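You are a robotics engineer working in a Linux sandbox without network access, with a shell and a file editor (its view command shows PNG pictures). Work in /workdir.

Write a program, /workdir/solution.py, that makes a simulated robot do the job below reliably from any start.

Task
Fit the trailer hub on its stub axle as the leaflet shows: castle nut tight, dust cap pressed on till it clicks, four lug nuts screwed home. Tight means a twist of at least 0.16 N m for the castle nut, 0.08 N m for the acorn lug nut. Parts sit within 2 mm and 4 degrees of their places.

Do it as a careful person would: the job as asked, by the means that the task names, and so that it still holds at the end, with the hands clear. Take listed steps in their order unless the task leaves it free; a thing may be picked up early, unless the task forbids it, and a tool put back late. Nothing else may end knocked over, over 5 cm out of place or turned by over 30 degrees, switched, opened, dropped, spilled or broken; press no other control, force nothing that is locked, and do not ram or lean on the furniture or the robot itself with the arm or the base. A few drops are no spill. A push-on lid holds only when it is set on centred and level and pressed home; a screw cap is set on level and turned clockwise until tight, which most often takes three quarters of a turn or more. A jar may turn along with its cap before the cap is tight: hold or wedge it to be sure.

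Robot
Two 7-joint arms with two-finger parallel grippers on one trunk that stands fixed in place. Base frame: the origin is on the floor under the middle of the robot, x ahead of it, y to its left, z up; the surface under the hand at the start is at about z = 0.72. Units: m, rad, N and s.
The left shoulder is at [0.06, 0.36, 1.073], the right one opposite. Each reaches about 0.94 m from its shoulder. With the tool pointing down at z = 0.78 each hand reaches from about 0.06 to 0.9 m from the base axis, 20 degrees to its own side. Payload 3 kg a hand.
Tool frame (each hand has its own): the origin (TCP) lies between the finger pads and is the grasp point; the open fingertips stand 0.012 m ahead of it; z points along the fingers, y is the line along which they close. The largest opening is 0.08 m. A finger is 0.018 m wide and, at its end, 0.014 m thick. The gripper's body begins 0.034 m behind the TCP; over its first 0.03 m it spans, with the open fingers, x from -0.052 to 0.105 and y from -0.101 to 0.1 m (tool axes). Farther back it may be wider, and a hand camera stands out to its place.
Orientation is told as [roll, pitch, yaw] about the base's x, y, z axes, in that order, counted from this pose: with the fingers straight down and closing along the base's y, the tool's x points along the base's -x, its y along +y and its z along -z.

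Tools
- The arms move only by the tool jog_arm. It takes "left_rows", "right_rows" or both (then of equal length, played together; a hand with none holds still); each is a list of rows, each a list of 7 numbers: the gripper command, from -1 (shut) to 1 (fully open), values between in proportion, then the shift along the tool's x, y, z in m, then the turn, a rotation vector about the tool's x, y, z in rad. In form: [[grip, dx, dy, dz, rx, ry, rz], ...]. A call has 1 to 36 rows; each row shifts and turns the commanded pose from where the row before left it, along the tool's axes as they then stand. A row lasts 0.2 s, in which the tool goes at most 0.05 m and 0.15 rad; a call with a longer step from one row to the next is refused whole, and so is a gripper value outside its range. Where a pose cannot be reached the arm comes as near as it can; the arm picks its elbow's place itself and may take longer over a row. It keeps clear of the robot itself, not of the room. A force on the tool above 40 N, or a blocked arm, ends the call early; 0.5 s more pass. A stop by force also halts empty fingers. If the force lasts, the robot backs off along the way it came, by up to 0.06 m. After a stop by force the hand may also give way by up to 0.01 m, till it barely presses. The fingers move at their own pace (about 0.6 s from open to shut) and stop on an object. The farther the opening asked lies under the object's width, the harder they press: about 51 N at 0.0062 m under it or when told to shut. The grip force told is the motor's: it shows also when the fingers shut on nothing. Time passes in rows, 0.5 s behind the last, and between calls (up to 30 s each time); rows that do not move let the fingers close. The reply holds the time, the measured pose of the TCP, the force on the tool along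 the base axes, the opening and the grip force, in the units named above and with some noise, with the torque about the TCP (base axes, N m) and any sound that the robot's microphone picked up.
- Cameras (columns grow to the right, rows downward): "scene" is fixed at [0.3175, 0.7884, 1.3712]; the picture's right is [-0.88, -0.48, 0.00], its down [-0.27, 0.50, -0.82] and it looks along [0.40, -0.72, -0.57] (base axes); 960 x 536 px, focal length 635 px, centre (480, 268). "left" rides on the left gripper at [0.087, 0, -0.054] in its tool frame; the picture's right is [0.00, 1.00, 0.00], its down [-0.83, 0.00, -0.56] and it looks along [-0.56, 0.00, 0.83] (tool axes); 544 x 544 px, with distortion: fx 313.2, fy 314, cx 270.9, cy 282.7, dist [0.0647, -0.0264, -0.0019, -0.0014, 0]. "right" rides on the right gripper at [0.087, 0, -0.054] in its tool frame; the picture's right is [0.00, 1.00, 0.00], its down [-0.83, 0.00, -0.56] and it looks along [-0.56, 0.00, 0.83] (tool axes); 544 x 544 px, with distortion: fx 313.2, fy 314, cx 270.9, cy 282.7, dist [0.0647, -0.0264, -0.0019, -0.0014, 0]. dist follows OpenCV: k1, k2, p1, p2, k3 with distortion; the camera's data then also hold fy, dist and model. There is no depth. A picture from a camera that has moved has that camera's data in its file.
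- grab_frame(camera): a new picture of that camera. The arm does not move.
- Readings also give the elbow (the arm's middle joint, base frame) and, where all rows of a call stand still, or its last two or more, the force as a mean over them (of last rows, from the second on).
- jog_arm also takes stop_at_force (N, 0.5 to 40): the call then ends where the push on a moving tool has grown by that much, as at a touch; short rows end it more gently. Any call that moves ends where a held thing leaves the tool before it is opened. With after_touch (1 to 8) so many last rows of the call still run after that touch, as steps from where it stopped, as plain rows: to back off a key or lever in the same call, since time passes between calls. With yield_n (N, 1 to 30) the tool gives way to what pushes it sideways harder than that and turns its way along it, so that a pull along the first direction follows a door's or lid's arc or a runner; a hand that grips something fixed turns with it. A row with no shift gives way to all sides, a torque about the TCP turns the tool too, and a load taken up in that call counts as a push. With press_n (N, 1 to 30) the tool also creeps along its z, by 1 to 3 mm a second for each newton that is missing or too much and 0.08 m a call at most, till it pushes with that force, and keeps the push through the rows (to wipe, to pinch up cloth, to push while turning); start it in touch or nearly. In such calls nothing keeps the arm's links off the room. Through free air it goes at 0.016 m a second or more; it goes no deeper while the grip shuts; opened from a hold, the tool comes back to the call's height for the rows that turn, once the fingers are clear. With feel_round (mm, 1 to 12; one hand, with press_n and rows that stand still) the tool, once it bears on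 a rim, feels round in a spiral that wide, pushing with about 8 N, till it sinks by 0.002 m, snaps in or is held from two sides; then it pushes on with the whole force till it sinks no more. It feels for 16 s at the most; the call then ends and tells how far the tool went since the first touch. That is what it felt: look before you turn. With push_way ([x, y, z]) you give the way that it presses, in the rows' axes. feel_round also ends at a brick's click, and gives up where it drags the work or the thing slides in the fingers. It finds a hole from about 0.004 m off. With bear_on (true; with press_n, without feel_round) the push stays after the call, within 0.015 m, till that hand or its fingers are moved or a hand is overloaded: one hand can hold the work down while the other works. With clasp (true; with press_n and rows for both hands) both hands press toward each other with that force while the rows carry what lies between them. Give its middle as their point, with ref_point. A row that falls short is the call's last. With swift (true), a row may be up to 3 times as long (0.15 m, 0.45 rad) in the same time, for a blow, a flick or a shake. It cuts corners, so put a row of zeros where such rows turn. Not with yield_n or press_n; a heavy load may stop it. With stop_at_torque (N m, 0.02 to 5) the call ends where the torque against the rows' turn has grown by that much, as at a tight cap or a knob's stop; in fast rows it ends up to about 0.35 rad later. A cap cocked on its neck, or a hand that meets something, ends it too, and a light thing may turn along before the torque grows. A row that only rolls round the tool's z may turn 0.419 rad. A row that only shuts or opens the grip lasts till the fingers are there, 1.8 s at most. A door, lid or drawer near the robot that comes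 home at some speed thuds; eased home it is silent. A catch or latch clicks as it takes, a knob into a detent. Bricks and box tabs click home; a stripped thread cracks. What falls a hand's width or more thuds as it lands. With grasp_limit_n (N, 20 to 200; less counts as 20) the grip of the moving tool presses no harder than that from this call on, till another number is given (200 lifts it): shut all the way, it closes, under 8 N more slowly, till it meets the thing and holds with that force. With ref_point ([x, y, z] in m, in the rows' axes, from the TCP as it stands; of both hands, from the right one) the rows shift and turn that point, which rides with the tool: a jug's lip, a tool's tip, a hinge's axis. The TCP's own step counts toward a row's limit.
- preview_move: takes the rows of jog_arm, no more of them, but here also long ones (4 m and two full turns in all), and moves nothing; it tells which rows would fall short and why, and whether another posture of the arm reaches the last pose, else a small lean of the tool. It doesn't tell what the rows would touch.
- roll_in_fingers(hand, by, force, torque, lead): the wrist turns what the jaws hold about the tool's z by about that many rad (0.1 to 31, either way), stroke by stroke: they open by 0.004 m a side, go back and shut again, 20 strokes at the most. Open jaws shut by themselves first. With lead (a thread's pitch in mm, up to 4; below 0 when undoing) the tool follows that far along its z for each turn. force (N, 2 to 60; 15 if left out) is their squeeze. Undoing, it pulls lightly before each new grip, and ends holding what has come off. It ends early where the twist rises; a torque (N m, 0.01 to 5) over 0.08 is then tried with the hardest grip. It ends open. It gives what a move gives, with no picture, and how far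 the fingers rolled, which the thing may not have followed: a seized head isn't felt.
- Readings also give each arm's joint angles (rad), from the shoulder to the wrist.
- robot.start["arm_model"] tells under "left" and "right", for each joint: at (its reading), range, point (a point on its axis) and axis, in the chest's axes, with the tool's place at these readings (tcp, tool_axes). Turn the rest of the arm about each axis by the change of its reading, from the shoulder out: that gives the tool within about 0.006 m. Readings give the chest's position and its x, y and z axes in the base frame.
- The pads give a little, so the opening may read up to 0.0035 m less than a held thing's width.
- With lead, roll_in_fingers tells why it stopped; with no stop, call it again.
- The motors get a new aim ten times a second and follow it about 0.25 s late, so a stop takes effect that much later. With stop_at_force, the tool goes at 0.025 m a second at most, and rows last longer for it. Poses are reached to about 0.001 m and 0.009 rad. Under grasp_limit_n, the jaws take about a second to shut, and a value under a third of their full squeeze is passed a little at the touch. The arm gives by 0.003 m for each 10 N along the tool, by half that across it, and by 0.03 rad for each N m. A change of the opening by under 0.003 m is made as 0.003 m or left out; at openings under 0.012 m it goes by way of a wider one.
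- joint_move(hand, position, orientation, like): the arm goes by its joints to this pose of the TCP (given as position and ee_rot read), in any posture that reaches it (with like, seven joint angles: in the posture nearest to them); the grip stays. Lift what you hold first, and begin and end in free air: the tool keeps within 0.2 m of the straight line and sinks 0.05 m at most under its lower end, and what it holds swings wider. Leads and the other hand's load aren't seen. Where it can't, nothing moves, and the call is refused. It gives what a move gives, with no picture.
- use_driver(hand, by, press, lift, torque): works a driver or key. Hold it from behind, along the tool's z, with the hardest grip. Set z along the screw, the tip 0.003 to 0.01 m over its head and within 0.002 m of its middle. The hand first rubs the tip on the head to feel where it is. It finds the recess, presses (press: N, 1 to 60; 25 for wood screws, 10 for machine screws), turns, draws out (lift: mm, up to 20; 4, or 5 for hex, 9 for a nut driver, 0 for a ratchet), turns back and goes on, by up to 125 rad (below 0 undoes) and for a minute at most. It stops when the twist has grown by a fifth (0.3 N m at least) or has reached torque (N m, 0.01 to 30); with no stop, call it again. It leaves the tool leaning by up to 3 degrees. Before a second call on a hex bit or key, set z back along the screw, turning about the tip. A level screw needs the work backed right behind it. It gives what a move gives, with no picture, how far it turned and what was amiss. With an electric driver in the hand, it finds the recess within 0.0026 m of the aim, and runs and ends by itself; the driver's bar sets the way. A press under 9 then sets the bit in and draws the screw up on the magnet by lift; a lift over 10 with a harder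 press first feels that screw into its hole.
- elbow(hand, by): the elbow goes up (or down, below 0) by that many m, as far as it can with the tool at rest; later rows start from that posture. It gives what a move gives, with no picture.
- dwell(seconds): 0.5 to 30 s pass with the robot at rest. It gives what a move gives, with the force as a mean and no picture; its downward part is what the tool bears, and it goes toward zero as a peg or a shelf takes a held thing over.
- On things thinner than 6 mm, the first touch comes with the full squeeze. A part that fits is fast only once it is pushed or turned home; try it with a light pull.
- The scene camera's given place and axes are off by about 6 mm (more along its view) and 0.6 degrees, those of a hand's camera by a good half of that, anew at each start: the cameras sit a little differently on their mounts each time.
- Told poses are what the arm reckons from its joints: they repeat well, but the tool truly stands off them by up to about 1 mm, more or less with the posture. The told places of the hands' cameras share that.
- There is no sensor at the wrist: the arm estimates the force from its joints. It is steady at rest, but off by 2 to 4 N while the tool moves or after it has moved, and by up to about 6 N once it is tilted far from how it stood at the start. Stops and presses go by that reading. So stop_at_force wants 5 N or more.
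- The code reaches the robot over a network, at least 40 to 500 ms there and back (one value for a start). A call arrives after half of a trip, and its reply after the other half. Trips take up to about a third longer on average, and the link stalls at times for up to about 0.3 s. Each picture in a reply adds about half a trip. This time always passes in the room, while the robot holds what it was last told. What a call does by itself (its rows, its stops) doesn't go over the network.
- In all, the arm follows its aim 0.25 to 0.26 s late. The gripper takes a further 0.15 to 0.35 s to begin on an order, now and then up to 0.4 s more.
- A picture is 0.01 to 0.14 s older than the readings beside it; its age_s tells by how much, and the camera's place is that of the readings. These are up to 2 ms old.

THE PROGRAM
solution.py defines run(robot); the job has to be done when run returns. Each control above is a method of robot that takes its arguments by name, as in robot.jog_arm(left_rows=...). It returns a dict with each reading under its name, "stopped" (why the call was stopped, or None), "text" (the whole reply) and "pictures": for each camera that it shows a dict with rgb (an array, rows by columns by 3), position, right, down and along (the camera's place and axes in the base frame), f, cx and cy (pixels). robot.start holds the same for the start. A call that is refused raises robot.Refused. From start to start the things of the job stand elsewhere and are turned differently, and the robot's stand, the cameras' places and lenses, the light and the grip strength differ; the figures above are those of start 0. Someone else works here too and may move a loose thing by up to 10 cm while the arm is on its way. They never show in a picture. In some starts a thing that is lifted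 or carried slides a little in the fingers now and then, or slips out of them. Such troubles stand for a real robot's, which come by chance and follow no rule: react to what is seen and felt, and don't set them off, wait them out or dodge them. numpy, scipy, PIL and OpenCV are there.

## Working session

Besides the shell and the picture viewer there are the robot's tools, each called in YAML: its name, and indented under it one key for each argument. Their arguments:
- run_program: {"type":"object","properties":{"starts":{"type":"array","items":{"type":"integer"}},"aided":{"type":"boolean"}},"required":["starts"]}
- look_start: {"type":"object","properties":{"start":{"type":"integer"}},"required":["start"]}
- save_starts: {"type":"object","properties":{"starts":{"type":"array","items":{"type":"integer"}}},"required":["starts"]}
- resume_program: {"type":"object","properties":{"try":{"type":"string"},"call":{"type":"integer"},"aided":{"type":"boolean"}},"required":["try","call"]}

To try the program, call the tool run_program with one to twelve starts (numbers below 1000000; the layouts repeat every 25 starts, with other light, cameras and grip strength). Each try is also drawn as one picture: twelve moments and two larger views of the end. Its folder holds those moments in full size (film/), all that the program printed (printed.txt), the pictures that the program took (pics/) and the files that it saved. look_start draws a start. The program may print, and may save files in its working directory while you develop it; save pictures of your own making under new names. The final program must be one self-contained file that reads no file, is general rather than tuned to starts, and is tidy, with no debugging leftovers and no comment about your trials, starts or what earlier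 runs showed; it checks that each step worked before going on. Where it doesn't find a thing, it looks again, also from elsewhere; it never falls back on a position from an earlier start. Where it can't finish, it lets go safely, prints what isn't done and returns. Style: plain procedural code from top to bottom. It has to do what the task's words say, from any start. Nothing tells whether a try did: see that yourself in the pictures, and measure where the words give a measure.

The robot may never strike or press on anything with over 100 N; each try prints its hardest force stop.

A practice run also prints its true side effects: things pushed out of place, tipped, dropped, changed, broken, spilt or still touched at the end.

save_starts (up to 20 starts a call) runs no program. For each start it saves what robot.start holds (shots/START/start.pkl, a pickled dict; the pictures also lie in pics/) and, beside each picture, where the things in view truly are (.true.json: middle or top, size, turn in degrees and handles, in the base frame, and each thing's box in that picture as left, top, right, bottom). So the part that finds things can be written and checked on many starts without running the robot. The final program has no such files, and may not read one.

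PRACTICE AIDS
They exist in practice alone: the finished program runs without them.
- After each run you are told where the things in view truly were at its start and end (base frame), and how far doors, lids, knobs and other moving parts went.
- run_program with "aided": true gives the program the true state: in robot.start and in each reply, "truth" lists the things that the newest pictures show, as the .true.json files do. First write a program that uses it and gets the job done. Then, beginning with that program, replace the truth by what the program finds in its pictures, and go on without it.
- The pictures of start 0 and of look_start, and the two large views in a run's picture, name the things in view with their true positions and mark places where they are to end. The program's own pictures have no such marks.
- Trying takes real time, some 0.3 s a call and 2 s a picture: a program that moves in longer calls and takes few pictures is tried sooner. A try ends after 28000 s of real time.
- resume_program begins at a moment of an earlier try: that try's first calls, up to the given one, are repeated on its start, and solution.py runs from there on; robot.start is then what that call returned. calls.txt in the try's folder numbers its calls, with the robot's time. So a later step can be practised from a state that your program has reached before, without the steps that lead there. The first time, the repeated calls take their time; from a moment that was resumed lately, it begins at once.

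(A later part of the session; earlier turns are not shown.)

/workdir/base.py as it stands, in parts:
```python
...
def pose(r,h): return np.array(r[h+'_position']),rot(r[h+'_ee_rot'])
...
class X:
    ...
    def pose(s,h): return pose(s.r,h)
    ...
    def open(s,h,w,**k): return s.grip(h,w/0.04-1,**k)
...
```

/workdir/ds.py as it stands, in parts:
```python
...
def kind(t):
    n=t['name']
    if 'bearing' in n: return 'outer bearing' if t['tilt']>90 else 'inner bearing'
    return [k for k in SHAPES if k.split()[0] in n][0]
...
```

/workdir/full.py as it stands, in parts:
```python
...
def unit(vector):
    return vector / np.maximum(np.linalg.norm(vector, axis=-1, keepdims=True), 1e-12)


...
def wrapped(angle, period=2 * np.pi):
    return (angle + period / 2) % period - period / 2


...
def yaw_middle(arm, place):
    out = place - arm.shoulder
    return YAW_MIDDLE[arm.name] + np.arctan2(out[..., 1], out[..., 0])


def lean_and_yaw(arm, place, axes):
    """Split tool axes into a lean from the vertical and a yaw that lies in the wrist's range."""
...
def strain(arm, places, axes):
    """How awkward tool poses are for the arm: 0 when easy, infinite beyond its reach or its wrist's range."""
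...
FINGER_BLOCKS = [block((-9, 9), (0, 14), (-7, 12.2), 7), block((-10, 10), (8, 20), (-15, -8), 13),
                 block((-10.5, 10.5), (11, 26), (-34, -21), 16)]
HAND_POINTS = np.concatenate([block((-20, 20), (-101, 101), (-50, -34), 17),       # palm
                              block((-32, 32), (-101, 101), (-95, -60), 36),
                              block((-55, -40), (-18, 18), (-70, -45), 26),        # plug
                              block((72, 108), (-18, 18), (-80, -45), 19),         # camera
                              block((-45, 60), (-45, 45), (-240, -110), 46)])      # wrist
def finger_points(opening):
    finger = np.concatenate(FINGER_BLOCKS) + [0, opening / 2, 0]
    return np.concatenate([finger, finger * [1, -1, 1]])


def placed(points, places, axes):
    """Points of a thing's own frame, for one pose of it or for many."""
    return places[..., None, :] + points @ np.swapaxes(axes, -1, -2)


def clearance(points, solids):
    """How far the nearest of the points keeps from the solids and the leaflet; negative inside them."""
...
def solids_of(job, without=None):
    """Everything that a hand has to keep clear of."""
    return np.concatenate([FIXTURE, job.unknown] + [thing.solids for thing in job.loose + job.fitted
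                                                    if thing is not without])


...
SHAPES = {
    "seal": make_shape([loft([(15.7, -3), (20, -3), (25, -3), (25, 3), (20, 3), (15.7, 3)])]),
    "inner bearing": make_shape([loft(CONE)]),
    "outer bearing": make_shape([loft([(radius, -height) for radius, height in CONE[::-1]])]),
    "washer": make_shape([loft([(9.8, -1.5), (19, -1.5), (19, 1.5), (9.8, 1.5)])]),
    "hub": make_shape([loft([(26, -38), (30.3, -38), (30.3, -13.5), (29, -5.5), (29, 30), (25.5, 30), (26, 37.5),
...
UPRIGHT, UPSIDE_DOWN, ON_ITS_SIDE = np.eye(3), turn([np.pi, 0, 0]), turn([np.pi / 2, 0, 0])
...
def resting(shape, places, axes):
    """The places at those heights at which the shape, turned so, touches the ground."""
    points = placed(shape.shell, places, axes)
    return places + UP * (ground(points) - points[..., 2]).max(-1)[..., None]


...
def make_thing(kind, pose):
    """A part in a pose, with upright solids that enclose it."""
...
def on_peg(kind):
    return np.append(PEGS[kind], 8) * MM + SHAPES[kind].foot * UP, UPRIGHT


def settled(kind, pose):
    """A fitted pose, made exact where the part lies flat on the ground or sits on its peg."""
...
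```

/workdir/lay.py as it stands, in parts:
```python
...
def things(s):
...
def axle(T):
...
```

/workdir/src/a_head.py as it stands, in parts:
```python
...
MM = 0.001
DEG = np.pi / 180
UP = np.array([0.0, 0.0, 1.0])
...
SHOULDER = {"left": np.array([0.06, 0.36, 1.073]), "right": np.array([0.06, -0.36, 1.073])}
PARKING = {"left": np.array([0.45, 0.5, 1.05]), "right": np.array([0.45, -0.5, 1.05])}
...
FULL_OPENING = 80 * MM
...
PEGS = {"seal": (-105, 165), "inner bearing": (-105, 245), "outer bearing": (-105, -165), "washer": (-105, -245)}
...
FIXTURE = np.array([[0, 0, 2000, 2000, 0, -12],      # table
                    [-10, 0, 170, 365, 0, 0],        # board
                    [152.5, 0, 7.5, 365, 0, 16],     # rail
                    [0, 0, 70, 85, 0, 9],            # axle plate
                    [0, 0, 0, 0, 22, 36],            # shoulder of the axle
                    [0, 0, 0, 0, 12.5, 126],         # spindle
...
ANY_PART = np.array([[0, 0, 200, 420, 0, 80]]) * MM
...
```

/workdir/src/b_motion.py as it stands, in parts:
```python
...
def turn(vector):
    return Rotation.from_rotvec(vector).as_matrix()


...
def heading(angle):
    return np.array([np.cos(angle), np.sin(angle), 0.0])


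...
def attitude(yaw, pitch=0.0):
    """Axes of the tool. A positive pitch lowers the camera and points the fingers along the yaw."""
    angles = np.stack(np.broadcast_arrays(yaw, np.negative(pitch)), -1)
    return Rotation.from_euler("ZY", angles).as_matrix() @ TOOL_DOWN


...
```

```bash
    height = min(heights, key=lambda height: abs(height - place[2]))
    return (np.append(place[:2], height) if abs(height - place[2]) < 2.5 * MM else place), axes


def lacking(job, kind):
    return job.todo.count(kind) - sum(thing.kind == kind for thing in job.loose)


def recognise(job, views, tiles):
    """Add to the loose things those parts that show in the views and aren't accounted for yet."""
    def note(kind, fit):
        job.loose.append(make_thing(kind, settled(kind, fit.pose)))
        for view in views:
            hide(view, placed(1.1 * SHAPES[kind].hull, *fit.pose))

    for view in views:
        hide(view, block((-11, 11), (-11, 11), (20, 126), 200))
        for thing in job.loose + job.fitted:
            hide(view, placed(1.1 * SHAPES[thing.kind].hull, *thing.pose))
    for kind in (kind for kind in PEGS if lacking(job, kind)):
        fit = refine(SHAPES[kind], on_peg(kind), showing(views, on_peg(kind)[0]), MM, 2 * DEG)
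        if fit.share > 0.3:
            note(kind, fit)
    for kind in sorted(SHAPES, key=lambda kind: -SHAPES[kind].radius):
        for fit in scan(kind, views, tiles, 4 + 2 * lacking(job, kind)) if lacking(job, kind) else []:
            taken = [thing.pose[0] for thing in job.loose] + [place for other, place in job.empty if other == kind]
            if (lacking(job, kind) and fit.share > PARTS[kind].share - 0.03 and fit.score > 15
                    and all(np.linalg.norm(fit.pose[0] - place) > 15 * MM for place in taken)):
                note(kind, fit)


def nearer_arm(job, place):
    return min(job.left, job.right, key=lambda arm: np.linalg.norm(place - arm.shoulder) - 0.06 * (arm is job.left))


def search(job, near=None, views=()):
    """Look for the parts that are lacking, round a place or all over the bench."""
    views = list(views)
    targets = LOOKOUTS if near is None else [near * [1, 1, 0]]
    for target in targets:
        target = target + np.append(job.chance.uniform(-20 * MM, 20 * MM, 2), 0)
        views += look_at(job, nearer_arm(job, target), target, 0.26, 2 if near is None else 4)
    recognise(job, views, TILES if near is None else TILES[np.linalg.norm(TILES - targets[0], axis=1) < 0.19])
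    job.unknown = ANY_PART if lacking(job, "hub") else ANY_PART[:0]


def inspect(job, arm, thing):
    """Look at a thing from close by. Gives it with its exact pose, or None where it isn't there."""
    kind, place = thing.kind, thing.pose[0]
    views = look_at(job, arm, place, 0.125 + 1.2 * SHAPES[kind].radius, 3, subject=thing)
    job.loose = [other for other in job.loose if other is not thing]
    fit = best_fit(kind, views, [thing.pose] + [pose for _, pose in guesses(kind, views, place, 12 * MM)[:5]])
    if fit.share < PARTS[kind].share or fit.score < 60:
        job.empty.append((kind, place))
        return None
    thing = make_thing(kind, settled(kind, fit.pose))
    thing.looked = arm
    job.loose.append(thing)
    return thing
E
python - <<'E'
s=open('/workdir/src/a_head.py').read()
s+='''
# The parts. In mm: the width between the fingers, the least and most height of the grip over the middle, and the
# height of the middle once fitted. Then the steps in degrees at which they can be gripped, the grip's force, and
# the share of their outline that has to show in pictures.
PARTS = {kind: SimpleNamespace(width=width * MM, low=low * MM, high=high * MM, seat=seat * MM,
                               step=step, force=force, share=share)
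         for kind, width, low, high, seat, step, force, share in (
             ("seal", 50, 3, 10.5, 33, 15, 20, 0.22),
             ("inner bearing", 45, 0, 7.5, 43.5, 15, 45, 0.22),
             ("hub", 58, 27, 30, 69, 90, 70, 0.2),
             ("outer bearing", 45, 10, 13, 103, 15, 30, 0.22),
             ("washer", 38, 8.3, 11.5, 111.5, 15, 20, 0.22),
             ("castle nut", 30, 6, 10.5, 121, 60, 40, 0.15),
             ("dust cap", 57, 5, 12.5, 118, 15, 20, 0.2),
             ("lug nut", 24, 2.5, 8.5, 77.5, 30, 40, 0.15))}
'''
open('/workdir/src/a_head.py','w').write(s)
E
cat > src/i_grasp.py <<'E'


# ---------------------------------------------------------------- picking up and setting down

HOVER = 40 * MM
PITCHES = np.array([base + step for base in (-180, -90, 0, 90) for step in (-35, -25, -15, 0, 15, 25, 35, 45)]) * DEG


def resting_pitch(kind, pitch):
    """The tool's pitch at which a part lies as it should, from the pitch at which it stands upright."""
    return wrapped(pitch - np.pi / 2, np.pi) if kind == "lug nut" else pitch


def fit_for_mounting(kind, pitch):
    return np.abs(pitch - 38 * DEG) < 15 * DEG if kind == "lug nut" else np.abs(pitch) < 12 * DEG


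def way_out(axes):
    """The steepest direction in which open fingers leave what lies between them."""
    return unit(UP - axes[..., 2:, 1] * axes[..., 1])


def grasps(job, arm, thing, mounting, count=6):
    """The best ways to take a thing, to mount it or just to carry it: cost, tool pose and opening."""
    kind, part = thing.kind, PARTS[thing.kind]
    spins, pitches, heights, spare = (grid.ravel() for grid in np.meshgrid(
        np.arange(0, 360, part.step) * DEG, PITCHES, np.arange(part.low, part.high + 0.1 * MM, 1.5 * MM), [16 * MM, 8 * MM]))
    axes = thing.pose[1] @ attitude(spins, pitches)
    places = thing.pose[0] + heights[:, None] * way_out(axes)
    lying = resting_pitch(kind, pitches)
    usable = fit_for_mounting(kind, pitches) if mounting else (np.abs(lying + 10 * DEG) < 36 * DEG)
    usable &= (axes[:, 2, 2] < -0.3) & ((places - thing.pose[0]) @ UP < 0.1)
    cost = np.full(len(places), np.inf)
    cost[usable] = strain(arm, places[usable], axes[usable])
    cost += (50 * (heights - part.low) + 40 * (16 * MM - spare) + 0.4 * (1 + axes[:, 2, 2]) + np.abs(axes[:, 2, 1])
             + 0.05 * np.abs(lean_and_yaw(arm, places, axes)[1] - yaw_middle(arm, places))
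             + job.chance.uniform(0, 0.02 + 0.15 * job.setbacks, len(cost)))
    solids = solids_of(job, thing)
    solids = solids[np.linalg.norm(solids[:, :2] - thing.pose[0][:2], axis=1) < 0.3 + solids[:, 3]]
    found = []
    for best in np.argsort(cost)[:min(np.isfinite(cost).sum(), 1500)]:
        if len(found) >= count and cost[best] > sorted(option[0] for option in found)[count - 1]:
            break
        pose, opening = (places[best], axes[best]), min(part.width + spare[best], FULL_OPENING)
        shut = clearance(placed(finger_points(part.width), *pose), FIXTURE[:4])
        behind = ((placed(SHAPES[kind].shell, *thing.pose) - pose[0]) @ pose[1][:, 2]).min()
        if shut < 0.3 * MM or behind < -31 * MM:
            continue
        places_out = pose[0] + way_out(pose[1]) * np.array([[0], [3 * MM], [HOVER]])
        fingers = clearance(placed(finger_points(opening), places_out, pose[1]), solids)
        hand = clearance(placed(HAND_POINTS, places_out, pose[1]), solids).min()
        if fingers[0] > 0.3 * MM and fingers[1:].min() > 1.5 * MM and hand > 3 * MM:
            tight = max(0, 1 - fingers[1] / (4 * MM)) + 0.5 * max(0, 1 - hand / (10 * MM))
            found.append((cost[best] + tight, pose, opening))
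    return sorted(found, key=lambda option: option[0])[:count]


def in_hand(arm, pose):
    return (pose[0] - arm.place) @ arm.axes, arm.axes.T @ pose[1]


def upright_pitch(held):
    """The tool's pitch at which the held part stands upright."""
    return np.arctan2(-held.pose[1][0, 2], -held.pose[1][2, 2])


def holding_at(held, place, yaw, pitch):
    """Tool poses that bring the middle of the held part to a place."""
    axes = attitude(yaw, pitch)
    return place - axes @ held.pose[0], axes


def see_held(arm):
    """Check in a picture that the part is in the hand, and note where it has slid in the fingers."""
    held, view = arm.held, snap(arm)
    place, axes = arm.place + arm.axes @ held.pose[0], arm.axes @ held.pose[1]
    starts = [(place + arm.axes @ [x * MM, 0, z * MM], turn(arm.axes[:, 1] * swing * DEG) @ axes)
              for x, z, swing in ((0, 0, 0), (0, 5, 0), (5, 0, 0), (-5, 0, 0), (0, 0, 20), (0, 0, -20))]
    fits = [refine(SHAPES[held.kind], pose, [view], np.array([2, 0.3, 2]) * MM, np.array([1.5, 6, 2]) * DEG, frame=arm.axes)
            for pose in starts]
    fit = max(fits, key=lambda fit: fit.score * (1.15 if fit is fits[0] else 1))
    if fit.share < 0.8 * PARTS[held.kind].share:
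        return False
    if np.linalg.norm(fit.pose[0] - place) > 2 * MM or fit.pose[1][:, 2] @ axes[:, 2] < np.cos(4 * DEG):
        offset, axes = in_hand(arm, fit.pose)
        held.pose = (offset * [1, 0, 1], axes)
    return True


def still_holds(arm):
    """Whether the part is still in the hand. The soft seal can't be felt, so it has to be seen."""
    if arm.held.kind == "seal":
        return see_held(arm)
    return -5 * MM < arm.width - PARTS[arm.held.kind].width < 2.5 * MM


def carry_through(arm, poses):
    """Follow the poses with a part in the hand. False when it is lost or the arm is held up."""
    for _ in range(3):
        if follow(arm, poses):
            return arm.held.kind == "seal" or still_holds(arm)
        if "left the tool" not in (arm.stopped or "") or not still_holds(arm):
            return False
        nearest = np.argmin([np.linalg.norm(place - arm.place) + 0.1 * np.linalg.norm(axes - arm.axes) for place, axes in poses])
        poses = route(arm, arm.aim, poses[nearest]) + poses[nearest + 1:]
    return False


def let_go(arm, rise=HOVER):
    """Open the fingers a little and draw them away from the part."""
    width = max(arm.width, PARTS[arm.held.kind].width) if arm.held else arm.width
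    arm.held = None
    set_fingers(arm, min(width + 9 * MM, FULL_OPENING))
    shift(arm, rise * way_out(arm.aim[1]), step=15 * MM)


def pick_up(job, arm, thing, options):
    """Take a thing by the first grasp that the arm can reach. True when it hangs in the hand."""
    kind, part = thing.kind, PARTS[thing.kind]
    for _, (place, axes), arm.opening in options:
        hover = (place + HOVER * way_out(axes), axes)
        way = plan_way(arm, solids_of(job), hover)
        if way and can_follow(arm, way + route(arm, hover, (place, axes), 10 * MM)):
            break
    else:
        return False
    if not follow(arm, way):
        return False
    fit = refine(SHAPES[kind], thing.pose, [snap(arm)], 0.7 * MM, 2 * DEG, (1, 1, 1, 0, 0, 0))
    if fit.share < 0.6 * part.share or np.linalg.norm(fit.pose[0] - thing.pose[0]) > 3 * MM:
        return False
    move(arm, place - (1.5 * MM * UP if kind == "washer" else 0), step=10 * MM, stop_at_force=7)
    if np.linalg.norm(arm.place - place) > 3 * MM:
        move(arm, hover[0], step=15 * MM)
        return False
    set_fingers(arm, 45.5 * MM if kind == "seal" else 0, grasp_limit_n=part.force)
    offset, part_axes = in_hand(arm, thing.pose)
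    arm.held = SimpleNamespace(kind=kind, pose=(offset * [1, 0, 1], part_axes))
    if kind != "seal" and not still_holds(arm):
        let_go(arm)
        return False
    job.loose = [other for other in job.loose if other is not thing]
    return carry_through(arm, route(arm, arm.aim, hover, 8 * MM))


def set_down(job, arm):
    """Put the held part on a free spot of the board where the left hand can take it as it has to be mounted."""
    held, shape, solids = arm.held, SHAPES[arm.held.kind], solids_of(job)
    pitch = resting_pitch(held.kind, upright_pitch(held))
    x, y, yaws = (grid.ravel() for grid in np.meshgrid(np.arange(-155, 130, 20) * MM, np.arange(-330, 340, 20) * MM,
                                                       np.arange(0, 360, 20) * DEG))
    spots = np.stack([x, y, np.full(len(x), 11.5 * MM if held.kind == "lug nut" else shape.foot)], -1)
    places, axes = holding_at(held, spots, yaws, pitch)
    room = clearance(spots[:, None] * [1, 1, 0], solids[2:]) - shape.radius
    cost = (strain(arm, places, axes) + 2 * np.linalg.norm(places - arm.place, axis=1) + 2 * np.maximum(0, 1 - room / 0.035)
            + 0.1 * np.abs(lean_and_yaw(arm, places, axes)[1] - lean_and_yaw(arm, *arm.aim)[1]))
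    if held.kind == "lug nut":
        again = attitude(yaws + np.pi * (upright_pitch(held) < 0), -45 * DEG)
    else:
        again = attitude(yaw_middle(job.left, spots))
    cost += 2 * strain(job.left, spots, again)
    cost[(room < 10 * MM) | (x - 0.8 * shape.radius < -180 * MM) | (np.abs(y) + shape.radius > 360 * MM)] = np.inf
    for best in np.argsort(cost)[:min(np.isfinite(cost).sum(), 150)]:
        goal, thing = (places[best], axes[best]), make_thing(held.kind, (spots[best], axes[best] @ held.pose[1]))
        if clearance(placed(HAND_POINTS, *goal), solids) < 3 * MM or not grasps(job, job.left, thing, True, 1):
            continue
        hover = (goal[0] + 25 * MM * UP, goal[1])
        way = plan_way(arm, solids, hover)
        if way and can_follow(arm, way + route(arm, hover, goal, 10 * MM)):
            if not carry_through(arm, way):
                return False
            shift(arm, -32 * MM * UP, step=10 * MM, stop_at_force=6)
            job.loose.append(make_thing(held.kind, (arm.place + arm.axes @ held.pose[0], thing.pose[1])))
            let_go(arm)
            return True
    return False


def recover(job, arm):
    """After a carry that went wrong: put down what is still held, or look for it where it fell."""
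    if arm.held and still_holds(arm) and set_down(job, arm):
        return
    if arm.held and still_holds(arm):
        move(arm, arm.aim[0] * [1, 1, 0], step=10 * MM, stop_at_force=6)
    if arm.held:
        place = arm.place
        let_go(arm)
        job.empty = []
        search(job, place)


def fetch(job, kind):
    """Get a part into the left hand, held as it has to be mounted. Parts that lie awkwardly are moved first."""
    for _ in range(16):
        for _ in range(3):
            if not any(thing.kind == kind for thing in job.loose):
                search(job)
        plans = [(options[0][0] + penalty, thing, arm, mounting, options)
                 for thing in job.loose if thing.kind == kind
                 for arm, mounting, penalty in ((job.left, True, 0), (job.left, False, 1.2), (job.right, False, 1.2))
                 for options in [grasps(job, arm, thing, mounting)] if options]
        if plans:
            _, thing, arm, mounting, options = min(plans, key=lambda plan: plan[0])
        else:
            thing = next((thing for thing in job.loose if thing.kind == kind and not thing.looked), None)
            if thing is None:
                return False
            arm = nearer_arm(job, thing.pose[0])
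        if thing.looked is not arm:
            if not inspect(job, arm, thing):
                search(job, thing.pose[0])
            continue
        park(job, job.right if arm is job.left else job.left)
        if pick_up(job, arm, thing, options):
            if mounting:
                return True
            if set_down(job, arm):
                continue
        thing.looked = None
        job.setbacks += 1
        recover(job, arm)
    return False
E
cat > src/j_mount.py <<'E'


# ---------------------------------------------------------------- fitting the parts on the axle

AXLE_TOP = 126 * MM
TAPS = np.array([[0, 0, 0]] + [radius * heading(angle * DEG) for radius, first in ((1.1, 0), (2.2, 30))
                               for angle in range(first, 360, 60)]) * MM


def held_height(arm):
    return (arm.place + arm.axes @ arm.held.pose[0])[2]


def bring_over(job, arm, place, yaw):
    """Carry the held part, upright, to a place, and allow for any slide in the fingers on the way."""
    for _ in range(3):
        goal = holding_at(arm.held, place, yaw, upright_pitch(arm.held))
        near = np.linalg.norm(goal[0] - arm.aim[0]) < 20 * MM
        way = route(arm, arm.aim, goal, 10 * MM) if near else plan_way(arm, solids_of(job), goal, 8 * MM)
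        before = arm.held.pose
        if not (way and carry_through(arm, way) and see_held(arm)):
            return False
        if not fit_for_mounting(arm.held.kind, upright_pitch(arm.held)):
            return False
        if arm.held.pose is before:
            return True
    return True


def lower_onto(arm, rim, bottom, taps):
    """Lower the held part till its middle is at the bottom height. Where it lands on the rim, try beside."""
    start, axes = arm.aim
    depth = held_height(arm) - bottom
    for offset in taps:
        move(arm, start + offset, axes)
        move(arm, start + offset - depth * UP, step=10 * MM, stop_at_force=6)
        if held_height(arm) < rim - 3 * MM:
            return True
        move(arm, np.append(arm.aim[0][:2], start[2]), axes, step=10 * MM)
        if not still_holds(arm):
            break
    return False


def lowest_height(job, arm):
    """How low the held part's middle can be brought over the axle before the hand meets something."""
    heights = np.arange(PARTS[arm.held.kind].seat - 2 * MM, held_height(arm), 0.5 * MM)
    places = arm.aim[0] + (heights[:, None] - held_height(arm)) * UP
    body = np.concatenate([HAND_POINTS, finger_points(arm.width)])
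    return heights[np.argmax(clearance(placed(body, places, arm.aim[1]), solids_of(job)) > 1.5 * MM)]


def thread_on_spindle(job, arm):
    """Lower a ring or the hub over the spindle as far as the hand goes, and let it slide down to its seat."""
    rim = AXLE_TOP + SHAPES[arm.held.kind].foot
    if not bring_over(job, arm, (rim + 10 * MM) * UP, 0.0):
        return False
    if not lower_onto(arm, rim, lowest_height(job, arm), TAPS):
        return False
    let_go(arm, 0.17 - arm.place[2])
    return True


def screw_on_castle_nut(job, arm):
    """Set the castle nut on its thread and turn it clockwise, stroke by stroke, till it is tight twice running."""
    rim = AXLE_TOP + SHAPES["castle nut"].foot
    first, last, height = 60 * DEG, -180 * DEG, 129.5 * MM
    if not (bring_over(job, arm, (rim + 10 * MM) * UP, first) and lower_onto(arm, rim, rim - 8 * MM, TAPS)):
        return False
    arm.held, yaw, stops = None, first, 0
    for _ in range(18):
        set_fingers(arm, 40 * MM)
        move(arm, height * UP, attitude(yaw), angle=0.4)
        set_fingers(arm, 0, grasp_limit_n=40)
        if not 27 * MM < arm.width < 36 * MM:
            break
        end = max(last, yaw - 240 * DEG) if stops == 0 else yaw - 60 * DEG
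        finished = move(arm, (height - 1.5 * MM * (yaw - end) / (2 * np.pi)) * UP, attitude(end), angle=0.12, stop_at_torque=0.45)
        turned = yaw - lean_and_yaw(arm, arm.place, arm.axes)[1]
        stops = 0 if finished else 1 if turned > 20 * DEG else stops + 1
        if stops == 2:
            break
        yaw = first - (turned + first - yaw + 5 * DEG) % (60 * DEG) + 5 * DEG
    let_go(arm)
    return stops == 2


def press_on_cap(job, arm):
    """Set the cap on the hub and press it down with the shut fingertips till it clicks."""
    seat = PARTS["dust cap"].seat
    if not bring_over(job, arm, (seat + 40 * MM) * UP, 0.0):
        return False
    if not lower_onto(arm, seat + 10 * MM, seat - 2 * MM, TAPS):
        return False
    heard = arm.text
    let_go(arm)
    set_fingers(arm, 0, grasp_limit_n=20)
    home = seat + SHAPES["dust cap"].foot + FINGERTIP
    for force in (25, 32, 38):
        move(arm, (home + 10 * MM) * UP, attitude(0.0), step=10 * MM)
        move(arm, (home - 15 * MM) * UP, step=2 * MM, stop_at_force=force)
        heard += arm.text
        if "snap" in heard or "click" in heard:
            break
    move(arm, (home + HOVER) * UP, step=15 * MM)
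    return "snap" in heard or "click" in heard


def height_on_axle(job, kind):
    """Look at the axle. Gives the fit of the part if it is there, else None."""
    seat, views = PARTS[kind].seat, []
    for _ in range(2):
        views += look_at(job, job.left, seat * UP, 0.14 + SHAPES[kind].radius, 2, views, job.fitted[-1] if job.fitted else None)
        fit = fit_upright(kind, views, np.zeros(3), np.arange(seat - 6 * MM, seat + 12 * MM, 2 * MM))
        if fit.share > 0.7 * PARTS[kind].share:
            return fit
    return None


def fit_on_axle(job, kind):
    """Fetch a part, fit it and see that it sits at its height."""
    mount = {"castle nut": screw_on_castle_nut, "dust cap": press_on_cap}.get(kind, thread_on_spindle)
    for _ in range(5):
        if not fetch(job, kind):
            return False
        if not mount(job, job.left):
            job.setbacks += 1
            recover(job, job.left)
            if not lacking(job, kind):
                continue
        job.fitted.append(make_thing(kind, (PARTS[kind].seat * UP, UPRIGHT)))
        fit = height_on_axle(job, kind)
        if fit is not None:
            return abs(fit.pose[0][2] - PARTS[kind].seat) < 2.5 * MM
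        job.fitted.pop()
    return False
E
cat > src/k_lugs.py <<'E'


# ---------------------------------------------------------------- the lug nuts

# Each nut is screwed on at the same angle round the axle, where the left hand has room; the hub is turned to it.
WORK_ANGLE = 135 * DEG
STUD_TOP = 81.5 * MM
LUG_PITCH = 1.27 * MM


def at_stud(angle, height, swing):
    """The tool's pose with a nut between its fingertips, leaning away from the hub and swung round the stud."""
    axes = attitude(angle - np.pi + swing, 30 * DEG)
    return STUD_CIRCLE * heading(angle) + height * UP - 5 * MM * axes[:, 2], axes


def swung(angle, height, start, end, step):
    return [at_stud(angle, height, swing) for swing in np.linspace(start, end, int(abs(end - start) / step) + 2)[1:]]


def reach_stud(job, arm, pose, opening):
    """Bring the open fingers round a stud or its nut, from above."""
    arm.opening = opening
    if not travel(arm, solids_of(job), (pose[0] - HOVER * pose[1][:, 2], pose[1]), margin=4 * MM):
        return False
    move(arm, pose[0], step=10 * MM, stop_at_force=7)
    if np.linalg.norm(arm.place - pose[0]) < 3 * MM:
        arm.aim = pose if not arm.stopped else arm.aim
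        return True
    leave_stud(arm, opening)
    return False


def leave_stud(arm, opening=34 * MM):
    arm.held = None
    set_fingers(arm, opening)
    shift(arm, -HOVER * arm.aim[1][:, 2], step=10 * MM)


def look_at_stud(job):
    """The angle of the stud that is nearest to the work angle, and the height of a nut on it, if there is one."""
    hub = next(thing for thing in job.fitted if thing.kind == "hub")
    views = look_at(job, job.left, STUD_CIRCLE * heading(WORK_ANGLE) + 70 * MM * UP, 0.16, 3, subject=hub)
    fit = fit_upright("hub", views, np.zeros(3), np.array([PARTS["hub"].seat]))
    if fit.share < 0.12:
        return None, None
    studs = placed(STUD_CIRCLE * np.array([heading(angle * DEG) for angle in range(45, 360, 90)]), *fit.pose)
    stud = studs[np.argmax(studs @ heading(WORK_ANGLE))]
    angle = np.arctan2(stud[1], stud[0]) % (2 * np.pi)
    hub.solids = make_thing("hub", (hub.pose[0], turn(UP * (angle - 45 * DEG)))).solids
    hub.solids[3::2, 4:] = 12 * MM, 100 * MM
    nut = fit_upright("lug nut", views, stud, np.arange(76, 97, 2) * MM)
    return angle, nut.pose[0][2] if nut.share > 0.12 else None


def turn_hub(job, arm, angle, has_nut):
    """Take the stud that stands at an angle between the fingers and lead it round to the work angle."""
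    height, width = 78 * MM, 26 * MM if has_nut else 15 * MM
    swing = np.clip(WORK_ANGLE - angle, -30 * DEG, 30 * DEG)
    if not reach_stud(job, arm, at_stud(angle, height, swing), width + 12 * MM):
        return
    set_fingers(arm, width)
    shares = np.linspace(0, 1, int(abs(WORK_ANGLE - angle) / (5 * DEG)) + 2)[1:]
    follow(arm, [at_stud(angle + share * (WORK_ANGLE - angle), height, swing * (1 - share)) for share in shares])
    set_fingers(arm, 0, grasp_limit_n=20)
    leave_stud(arm)


def set_nut_on_stud(job, arm, angle):
    """Lower the held nut onto the stud and give it a first turn."""
    stud, rim, yaw = STUD_CIRCLE * heading(angle), STUD_TOP + SHAPES["lug nut"].foot, angle - np.pi
    if not bring_over(job, arm, stud + (rim + 10 * MM) * UP, yaw):
        return False
    if not lower_onto(arm, rim - 2 * MM, rim - 14 * MM, TAPS @ turn(UP * yaw).T):
        return False
    middle, pitch = arm.aim[0] + arm.aim[1] @ arm.held.pose[0], upright_pitch(arm.held)
    follow(arm, [holding_at(arm.held, middle, yaw - swing * DEG, pitch) for swing in (7.5, 15, 22.5, 30)])
    leave_stud(arm)
    return True


def run_down_nut(arm, angle, height, count):
    """Give the nut quick strokes of a sixth of a turn each."""
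    for first in range(0, count, 3):
        level = height - first * LUG_PITCH / 6
        turning, back = (swung(angle, level, way * 30 * DEG, -way * 30 * DEG, 16 * DEG) for way in (1, -1))
        poses = back[-1:] + turning + turning[-1:] + back
        openings = [18 * MM] * (len(turning) + 1) + [29 * MM] * (len(back) + 1)
        repeats = min(3, count - first)
        if not follow(arm, poses * repeats, openings * repeats, swift=True, grasp_limit_n=200):
            return False
    return True


def tighten_nut(arm, angle, height):
    """Turn the nut on, stroke by stroke, till the twist rises twice running."""
    swing, stops = 30 * DEG, 0
    for _ in range(22):
        set_fingers(arm, 0, grasp_limit_n=40)
        finished = follow(arm, swung(angle, height, swing, min(-30 * DEG, swing - 20 * DEG), 5 * DEG), stop_at_torque=0.35)
        reached = wrapped(lean_and_yaw(arm, arm.place, arm.axes)[1] - angle + np.pi)
        stops = 0 if finished else 1 if swing - reached > 15 * DEG else stops + 1
        if stops == 2:
            return True
        set_fingers(arm, 29 * MM)
        swing = reached + 60 * DEG if reached < -20 * DEG else reached
        follow(arm, swung(angle, height, reached, swing, 7 * DEG))
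    return False


def screw_home(job, arm, angle, height):
    """Screw down the nut that stands at a height on the stud."""
    seat = PARTS["lug nut"].seat
    if not reach_stud(job, arm, at_stud(angle, height, 30 * DEG), 34 * MM):
        return False
    count = int((height - seat - 1.2 * MM) / LUG_PITCH * 6)
    tight = run_down_nut(arm, angle, height, count) and tighten_nut(arm, angle, seat + 2 * MM)
    leave_stud(arm)
    return tight


def fit_lug_nuts(job):
    """Screw a nut home on each stud in turn, and leave the hub as the leaflet shows it."""
    arm, tight, started = job.left, False, False
    for _ in range(40):
        angle, height = look_at_stud(job)
        if angle is None:
            return False
        home = height is not None and height < PARTS["lug nut"].seat + 2 * MM
        if started and tight and home:
            job.todo.remove("lug nut")
            started = False
        if abs(angle - WORK_ANGLE) > (8 if job.todo else 2.5) * DEG:
            turn_hub(job, arm, angle, height is not None)
        elif not job.todo:
            return True
        elif height is None:
            if not fetch(job, "lug nut"):
                return False
            started, tight = set_nut_on_stud(job, arm, angle), False
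            if not started:
                job.setbacks += 1
                recover(job, arm)
        elif home and not started:
            turn_hub(job, arm, angle + 90 * DEG, False)
        else:
            started, tight = True, screw_home(job, arm, angle, height)
    return False
E
cat > src/l_run.py <<'E'


# ---------------------------------------------------------------- the job

def get_to_know_the_bench(job, robot):
    """Find the axle, calibrate both hands' cameras on its plate and find the parts."""
    origin = find_plate([straightened(robot.start["pictures"][name]) for name in ("left", "right")])
    if origin is None:
        return False
    views = []
    for arm in (job.right, job.left):
        set_origin(job.left, origin)
        if arm is job.right:
            set_origin(arm, origin)
        taken = calibrate(job, arm)
        if not taken:
            return False
        origin, views = arm.origin, views + taken
    search(job, views=views)
    return True


def do_steps(job):
    while job.todo[0] != "lug nut":
        job.setbacks = 0
        if not fit_on_axle(job, job.todo[0]):
            return False
        job.todo.pop(0)
    return fit_lug_nuts(job)


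def make_job(robot):
    return SimpleNamespace(left=make_arm(robot, "left"), right=make_arm(robot, "right"), loose=[], fitted=[], empty=[],
                           unknown=ANY_PART, todo=list(PARTS) + ["lug nut"] * 3, setbacks=0,
                           chance=np.random.default_rng(0))


def run(robot):
    job = make_job(robot)
    done = get_to_know_the_bench(job, robot) and do_steps(job)
    for arm in (job.left, job.right):
        park(job, arm)
    print("The hub is fitted." if done else "Not done: " + ", ".join(job.todo))
E
python - <<'E'
s=open('/workdir/ds.py').read()
s=s.replace("def runs(","def edges(v): add_edges(v,*v.tool)\ndef runs(").replace("add_edges(v)\n","edges(v)\n")
open('/workdir/ds.py','w').write(s)
E
cat src/*.py > full.py; python -c "import full"; cat lay.py; wc -l full.py
```

```text
import json,sys
def things(s):
    out=[]
    for ss in (s,s+25):
      for c in ('scene','left','right'):
        try: t=json.load(open(f'shots/{ss}/pics/000_{c}.true.json'))['things']
        except FileNotFoundError: continue
        for x in t:
            if not any(o['name']==x['name'] and sum(abs(a-b) for a,b in zip(o['centre'],x['centre']))<0.01 for o in out): out.append(x)
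    return out
if __name__=='__main__':
  for s in range(25):
    T=things(s)
    print('==',s,len(T))
    print('   ', '; '.join(f"{x['name'].split()[-2][:4]}{x['name'].split()[-1][:3]} {x['centre'][0]:.3f},{x['centre'][1]:.3f},{x['centre'][2]:.3f} y{x['yaw']:.0f} t{x['tilt']}" for x in T if x['name'] not in('taper bearing','spindle washer','trailer hub board')))
def axle(T):
    for t in T:
        if 'stub' in t['name']: return t['centre'][:2]
    for t in T:
        if 'board' in t['name']: return [t['centre'][0]+0.01,t['centre'][1]]
    for t in T:
        if 'seal' in t['name']: return [t['centre'][0]+0.105,t['centre'][1]-0.165]
    for t in T:
        if 'washer' in t['name']: return [t['centre'][0]+0.105,t['centre'][1]+0.245]
1365 full.py
```

```bash
cd /workdir && cat > t16.py <<'E'
from ds import *
import lay,time,sys
def fake_arm(name,o):
    a=SimpleNamespace(name=name,shoulder=SHOULDER[name]-o,origin=o,held=None,opening=0.08,width=0.08); a.place=PARKING[name]-o; a.axes=attitude(0.); a.aim=(a.place,a.axes); return a
def pose_of(t,c):
    k=kind(t); y=t['yaw']*DEG; R=turn([0,0,y]); sh=SHAPES[k]
    if k=='lug nut': R=R@ON_ITS_SIDE; tilt=abs(t['tilt']-90)
    else: tilt=t['tilt'] if t['tilt']<90 else 0
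    if tilt>3:
        opts=[turn(np.cross(UP,heading(a*DEG))*tilt*DEG)@R for a in range(0,360,45)]
        R=min(opts,key=lambda R:resting(sh,c,R)[2])
    return c,R
def make(s):
    T=lay.things(s); o=np.array([*lay.axle(T),0.732])
    job=SimpleNamespace(left=fake_arm('left',o),right=fake_arm('right',o),loose=[],fitted=[],unknown=ANY_PART[:0],setbacks=0,chance=np.random.default_rng(0))
    for k in PEGS: job.loose.append(make_thing(k,on_peg(k)))
    for t in T:
        if any(k in t['name'] for k in('board','stub','leaflet','bearing','seal','washer')): continue
        job.loose.append(make_thing(kind(t),settled(kind(t),pose_of(t,np.array(t['centre'])-o))))
    return job
if __name__=='__main__':
  for s in range(25)[int(sys.argv[1])::2]:
    job=make(s); out=[]; t0=time.time()
    for k in PARTS:
        for th in [t for t in job.loose if t.kind==k]:
            G=[grasps(job,a,th,m) for a,m in((job.left,True),(job.left,False),(job.right,False))]
            C=[g[0][0]+p if g else 99 for g,p in zip(G,(0,1.2,1.2))]; i=np.argmin(C)
            out.append(k[:3]+':'+('MLR'[i]+'%.1f'%(C[i]-1.2*(i>0)) if C[i]<99 else 'NONE(%.0f,%.0f)'%tuple(th.pose[0][:2]*1000)))
            job.loose=[t for t in job.loose if t is not th]
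        if k!='lug nut': job.fitted.append(make_thing(k,(PARTS[k].seat*UP,UPRIGHT)))
    print(s,*out,'%.0fs'%(time.time()-t0),flush=True)
E
export OMP_NUM_THREADS=1 OPENBLAS_NUM_THREADS=1; python t16.py 0 & python t16.py 1; wait
```

```text
1 sea:M0.0 inn:M0.0 hub:L0.1 out:M0.5 was:R0.0 cas:R0.4 dus:R0.0 lug:NONE(-205,-2) lug:R0.3 lug:L0.1 lug:NONE(133,-249) 1s
0 sea:M0.0 inn:M0.0 hub:M0.0 out:M0.0 was:M0.0 cas:R0.0 dus:R0.0 lug:NONE(109,1) lug:R0.1 lug:M0.6 lug:R0.4 1s
3 sea:M0.0 inn:M0.0 hub:M0.0 out:M0.0 was:R0.0 cas:M0.0 dus:M0.1 lug:NONE(-121,-9) lug:R2.5 lug:M0.6 lug:R0.1 1s
2 sea:M0.0 inn:M0.0 hub:M0.9 out:M0.0 was:R0.0 cas:M0.5 dus:R0.0 lug:NONE(-191,104) lug:M0.5 lug:M0.7 lug:NONE(-7,-380) 1s
5 sea:M0.0 inn:M0.0 hub:M0.0 out:M0.0 was:M0.0 cas:NONE(130,-263) dus:M0.0 lug:R0.1 lug:R0.1 lug:NONE(105,-156) lug:L0.1 0s
4 sea:M0.0 inn:M0.0 hub:M0.0 out:M0.0 was:M0.0 cas:R0.7 dus:M0.6 lug:NONE(-189,-375) lug:NONE(47,-120) lug:M0.7 lug:M0.5 1s
7 sea:M0.0 inn:M0.0 hub:M0.0 out:M0.0 was:M0.1 cas:NONE(22,-382) dus:R0.0 lug:R0.2 lug:R0.1 lug:NONE(-45,117) lug:R0.2 1s
9 sea:M0.0 inn:M0.0 hub:M0.0 out:M0.5 was:R0.0 cas:M0.0 dus:R0.0 lug:NONE(55,-137) lug:R0.1 lug:R0.3 lug:R0.3 1s
6 sea:M0.0 inn:M0.0 hub:M0.0 out:M0.0 was:M0.0 cas:R0.3 dus:R0.0 lug:NONE(132,27) lug:L0.2 lug:NONE(-196,-165) lug:R0.1 1s
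8 sea:M0.0 inn:M0.0 hub:M0.0 out:M0.0 was:M0.0 cas:NONE(130,-280) dus:M0.0 lug:NONE(-75,-382) lug:NONE(80,-393) lug:M1.3 lug:L1.7 1s
11 sea:M0.0 inn:M0.0 hub:M0.0 out:M0.5 was:R0.0 cas:R0.0 dus:M0.0 lug:R0.7 lug:R0.2 lug:R0.3 lug:NONE(130,-192) 1s
10 sea:M0.0 inn:M0.0 hub:M0.0 out:M0.0 was:R0.0 cas:R0.0 dus:R0.1 lug:M0.8 lug:L0.1 lug:NONE(129,-205) lug:NONE(58,-144) 0s
13 sea:M0.0 inn:M0.0 hub:M0.0 out:M0.0 was:M0.1 cas:R0.3 dus:R0.0 lug:NONE(106,-49) lug:NONE(-152,17) lug:NONE(34,-379) lug:NONE(-197,-371) 1s
12 sea:M0.0 inn:M0.1 hub:M0.0 out:M0.0 was:M0.1 cas:R0.2 dus:R0.0 lug:R0.1 lug:R0.1 lug:R0.1 lug:R0.1 1s
15 sea:M0.0 inn:M0.0 hub:M0.7 out:M0.0 was:M0.1 cas:R0.8 dus:M0.0 lug:M0.5 lug:R0.1 lug:M1.0 lug:R0.2 1s
14 sea:M0.0 inn:M0.0 hub:M0.0 out:M0.5 was:R0.0 cas:R0.1 dus:R0.2 lug:NONE(-197,-7) lug:R0.2 lug:NONE(-118,-34) lug:NONE(-193,-89) 1s
17 sea:M0.0 inn:M0.0 hub:M0.1 out:M0.0 was:M0.0 cas:R0.2 dus:M0.0 lug:R0.1 lug:NONE(-21,-381) lug:NONE(107,-288) lug:NONE(115,34) 1s
19 sea:M0.0 inn:M0.0 hub:M0.0 out:M0.0 was:M0.1 cas:M0.5 dus:R0.1 lug:NONE(53,-206) lug:R0.1 lug:L0.1 lug:NONE(-11,-379) 1s
16 sea:M0.0 inn:M0.0 hub:M0.0 out:M0.1 was:M0.1 cas:R0.1 dus:M0.0 lug:L0.1 lug:L0.2 lug:NONE(131,131) lug:NONE(1,-116) 1s
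21 sea:M0.0 inn:M0.0 hub:M0.1 out:M0.0 was:M0.1 cas:R0.5 dus:R0.0 lug:NONE(129,88) lug:NONE(-169,-379) lug:M0.4 lug:R0.2 1s
18 sea:M0.0 inn:M0.0 hub:M0.0 out:M0.5 was:R0.0 cas:R0.0 dus:M0.1 lug:NONE(132,-178) lug:L0.1 lug:NONE(109,-109) lug:L0.1 1s
23 sea:M0.0 inn:M0.0 hub:M0.0 out:M0.0 was:M0.0 cas:R0.1 dus:M0.1 lug:NONE(-195,-258) lug:R0.1 lug:R1.1 lug:L0.2 1s
20 sea:M0.0 inn:M0.0 hub:M0.0 out:M0.0 was:M0.1 cas:R0.0 dus:R0.0 lug:R0.3 lug:R0.9 lug:NONE(120,-162) lug:R0.1 0s
22 sea:M0.0 inn:M0.1 hub:M0.0 out:M0.0 was:M0.5 cas:R0.6 dus:M0.0 lug:R0.2 lug:NONE(-66,-382) lug:R0.1 lug:R0.3 1s
24 sea:M0.0 inn:M0.0 hub:M0.0 out:M0.0 was:M0.1 cas:R0.2 dus:R0.0 lug:R0.1 lug:NONE(-196,-214) lug:NONE(95,-16) lug:M0.5 1s
```

```bash
cd /workdir && python - <<'E'
s=open('src/i_grasp.py').read()
i=s.index('HOVER = '); j=s.index('def in_hand')
s=s[:i]+'''HOVER = 40 * MM


def lying_frame(thing):
    """Axes of a thing of which z points up, as nearly as its shape allows; x runs along a lying lug nut."""
    along = thing.pose[1][:, 2]
    if thing.kind == "lug nut" and abs(along[2]) < 0.8:
        across = unit(np.cross(UP, along))
        return np.array([along, across, np.cross(along, across)]).T
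    return thing.pose[1] if along[2] > 0 else thing.pose[1] @ UPSIDE_DOWN


def upright_pitch(along):
    """The tool's pitch at which a part stands upright, from the part's axis in the tool's frame."""
    return np.arctan2(-along[..., 0], -along[..., 2])


def fit_for_mounting(kind, along):
    middle = 38 * DEG if kind == "lug nut" else 0
    return (np.abs(upright_pitch(along) - middle) < 14 * DEG) & (np.abs(along[..., 1]) < np.sin(8 * DEG))


def way_out(axes):
    """The steepest direction in which open fingers leave what lies between them."""
    return unit(UP - axes[..., 2:, 1] * axes[..., 1])


def grasps(job, arm, thing, mounting, count=6):
    """The best ways to take a thing, either as it has to be mounted or just to carry it."""
    kind, part, frame = thing.kind, PARTS[thing.kind], lying_frame(thing)
    yaws, pitches, heights, aside, spare = (grid.ravel() for grid in np.meshgrid(
        np.arange(0, 360, 15) * DEG, np.array([-52, -45, -37, -30, -20, -10, 0, 15, 25]) * DEG,
        np.arange(part.low, part.high + 0.1 * MM, 1.5 * MM), np.array([0] if mounting else [0, -3, 3, -6, 6]) * MM,
        np.array([16, 9, 5]) * MM))
    askew = wrapped(yaws, part.step * DEG)
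    axes = frame @ attitude(yaws, pitches)
    out = way_out(axes)
    places = thing.pose[0] + heights[:, None] * out + aside[:, None] * np.cross(out, axes[..., 1])
    usable = (np.abs(askew) < 31 * DEG) & (np.abs(np.sum((places - thing.pose[0]) * axes[..., 0], 1)) < part.aside)
    if mounting:
        usable &= (np.abs(askew) < DEG) & fit_for_mounting(kind, thing.pose[1][:, 2] @ axes)
    cost = np.full(len(places), np.inf)
    cost[usable] = strain(arm, places[usable], axes[usable])
    cost += (50 * (heights - part.low) + 70 * np.abs(aside) + 35 * (16 * MM - spare) + 4 * askew ** 2
             + 0.4 * (1 + axes[:, 2, 2]) + np.abs(axes[:, 2, 1]) + job.chance.uniform(0, 0.02 + 0.15 * job.setbacks, len(cost))
             + 0.05 * np.abs(lean_and_yaw(arm, places, axes)[1] - yaw_middle(arm, places)))
    solids = solids_of(job, thing)
    gaps = np.array([clearance(thing.pose[0][None] * [1, 1, 0], [solid]) for solid in solids])
    shell = placed(SHAPES[kind].hull, *thing.pose)
    found = []
    order = np.argsort(cost)[:np.isfinite(cost).sum()]
    for some in np.array_split(order, len(order) // 150 + 1):
        if not len(some) or len(found) >= count and cost[some[0]] > found[count - 1].cost:
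            break
        local = (shell - places[some, None]) @ axes[some]
        opening = np.minimum(2 * np.abs(local[..., 1]).max(1) + spare[some], FULL_OPENING)
        opening = np.full(len(some), 76 * MM) if kind == "hub" else opening
        fingers = placed(finger_points(opening), places[some], axes[some])
        close = solids[gaps < 80 * MM]
        shut = clearance(placed(finger_points(part.width), places[some], axes[some]), FIXTURE[:4])
        room = np.minimum(*(clearance(fingers + rise * out[some, None], close) for rise in (3 * MM, 15 * MM)))
        free = (np.minimum(shut, clearance(fingers, close)) > 0.3 * MM) & (room > 1.2 * MM) & (local[..., 2].min(1) > -31 * MM)
        for best, width, gap in zip(some[free], opening[free], room[free]):
            hand = clearance(placed(HAND_POINTS, places[best], axes[best]), solids[gaps < 0.25])
            if hand > 3 * MM:
                tight = max(0, 1 - gap / (4 * MM)) + 0.5 * max(0, 1 - hand / (10 * MM))
                gripped = (frame @ attitude(yaws[best] - askew[best], pitches[best])).T @ thing.pose[1]
                found.append(SimpleNamespace(cost=cost[best] + tight, pose=(places[best], axes[best]), opening=width,
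                                             pitch=pitches[best], gripped=gripped))
        found.sort(key=lambda grasp: grasp.cost)
    return found[:count]


'''+s[j:]
open('src/i_grasp.py','w').write(s)
s=open('src/c_plan.py').read()
s=s.replace('''    finger = np.concatenate(FINGER_BLOCKS) + [0, opening / 2, 0]
    return np.concatenate([finger, finger * [1, -1, 1]])''','''    """Points of both fingers, for one opening or for many."""
    finger = np.concatenate(FINGER_BLOCKS) + np.multiply.outer(opening, [[0, 0.5, 0]])
    return np.concatenate([finger, finger * [1, -1, 1]], -2)''')
open('src/c_plan.py','w').write(s)
s=open('src/a_head.py').read()
i=s.index('# The parts. In mm')
s=s[:i]+'''# The parts. In mm: the width between the fingers, the least and most height of the grip over the middle, how far
# aside of the pads the middle may be, and its height once fitted. Then the steps in degrees at which the fingers meet
# it squarely, the grip's force, and the share of its outline that has to show in pictures.
PARTS = {kind: SimpleNamespace(width=width * MM, low=low * MM, high=high * MM, aside=aside * MM, seat=seat * MM,
                               step=step, force=force, share=share)
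         for kind, width, low, high, aside, seat, step, force, share in (
             ("seal", 50, 3, 10.5, 7, 33, 15, 20, 0.22),
             ("inner bearing", 45, 0, 7.5, 7, 43.5, 15, 45, 0.22),
             ("hub", 58, 27, 30, 15, 69, 90, 70, 0.2),
             ("outer bearing", 45, 10, 13, 7, 103, 15, 30, 0.22),
             ("washer", 38, 8.3, 11.5, 7, 111.5, 15, 20, 0.22),
             ("castle nut", 30, 6, 12, 11, 121, 60, 40, 0.15),
             ("dust cap", 57, 5, 12.5, 9, 118, 15, 20, 0.2),
             ("lug nut", 21, 2.5, 10, 7.5, 77.5, 90, 40, 0.15))}
'''
open('src/a_head.py','w').write(s)
s=open('t16.py').read()
s=s.replace("g[0][0]+p","g[0].cost+p")
s=s.replace("""            out.append(k[:3]+':'+('MLR'[i]+'%.1f'%(C[i]-1.2*(i>0)) if C[i]<99 else 'NONE(%.0f,%.0f)'%tuple(th.pose[0][:2]*1000)))
""","""            out.append(k[:1]+':'+('MLR'[i]+'%.1f'%(C[i]-1.2*(i>0)) if C[i]<99 else 'NONE')+('(%.0f,%.0f,%.0f|%.1f)'%(*th.pose[0][:2]*1000,np.degrees(np.arctan2(*th.pose[1][1::-1,2])),early[id(th)]) if C[i]>2.7 else ''))
""").replace("out=[]; t0=time.time()","out=[]; t0=time.time(); early={id(th):min([g.cost for a in (job.left,job.right) for g in grasps(job,a,th,False,1)]+[99]) for th in job.loose}; keep=list(job.loose)")
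open('t16.py','w').write(s)
E
cat src/*.py > full.py; export OMP_NUM_THREADS=1 OPENBLAS_NUM_THREADS=1; python t16.py 0 & python t16.py 1; wait
```

```text
Traceback (most recent call last):
  File "/workdir/t16.py", line 26, in <module>
    G=[grasps(job,a,th,m) for a,m in((job.left,True),(job.left,False),(job.right,False))]
       ~~~~~~^^^^^^^^^^^^
  File "/workdir/full.py", line 862, in grasps
    usable &= (np.abs(askew) < DEG) & fit_for_mounting(kind, thing.pose[1][:, 2] @ axes)
                                      ~~~~~~~~~~~~~~~~^^^^^^^^^^^^^^^^^^^^^^^^^^^^^^^^^^
  File "/workdir/full.py", line 841, in fit_for_mounting
    return (np.abs(upright_pitch(along) - middle) < 14 * DEG) & (np.abs(along[..., 1]) < np.sin(8 * DEG))
                   ~~~~~~~~~~~~~^^^^^^^
  File "/workdir/full.py", line 901, in upright_pitch
    return np.arctan2(-held.pose[1][0, 2], -held.pose[1][2, 2])
                       ^^^^^^^^^
AttributeError: 'numpy.ndarray' object has no attribute 'pose'
Traceback (most recent call last):
  File "/workdir/t16.py", line 26, in <module>
    G=[grasps(job,a,th,m) for a,m in((job.left,True),(job.left,False),(job.right,False))]
       ~~~~~~^^^^^^^^^^^^
  File "/workdir/full.py", line 862, in grasps
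    usable &= (np.abs(askew) < DEG) & fit_for_mounting(kind, thing.pose[1][:, 2] @ axes)
                                      ~~~~~~~~~~~~~~~~^^^^^^^^^^^^^^^^^^^^^^^^^^^^^^^^^^
  File "/workdir/full.py", line 841, in fit_for_mounting
    return (np.abs(upright_pitch(along) - middle) < 14 * DEG) & (np.abs(along[..., 1]) < np.sin(8 * DEG))
                   ~~~~~~~~~~~~~^^^^^^^
  File "/workdir/full.py", line 901, in upright_pitch
    return np.arctan2(-held.pose[1][0, 2], -held.pose[1][2, 2])
                       ^^^^^^^^^
AttributeError: 'numpy.ndarray' object has no attribute 'pose'
```

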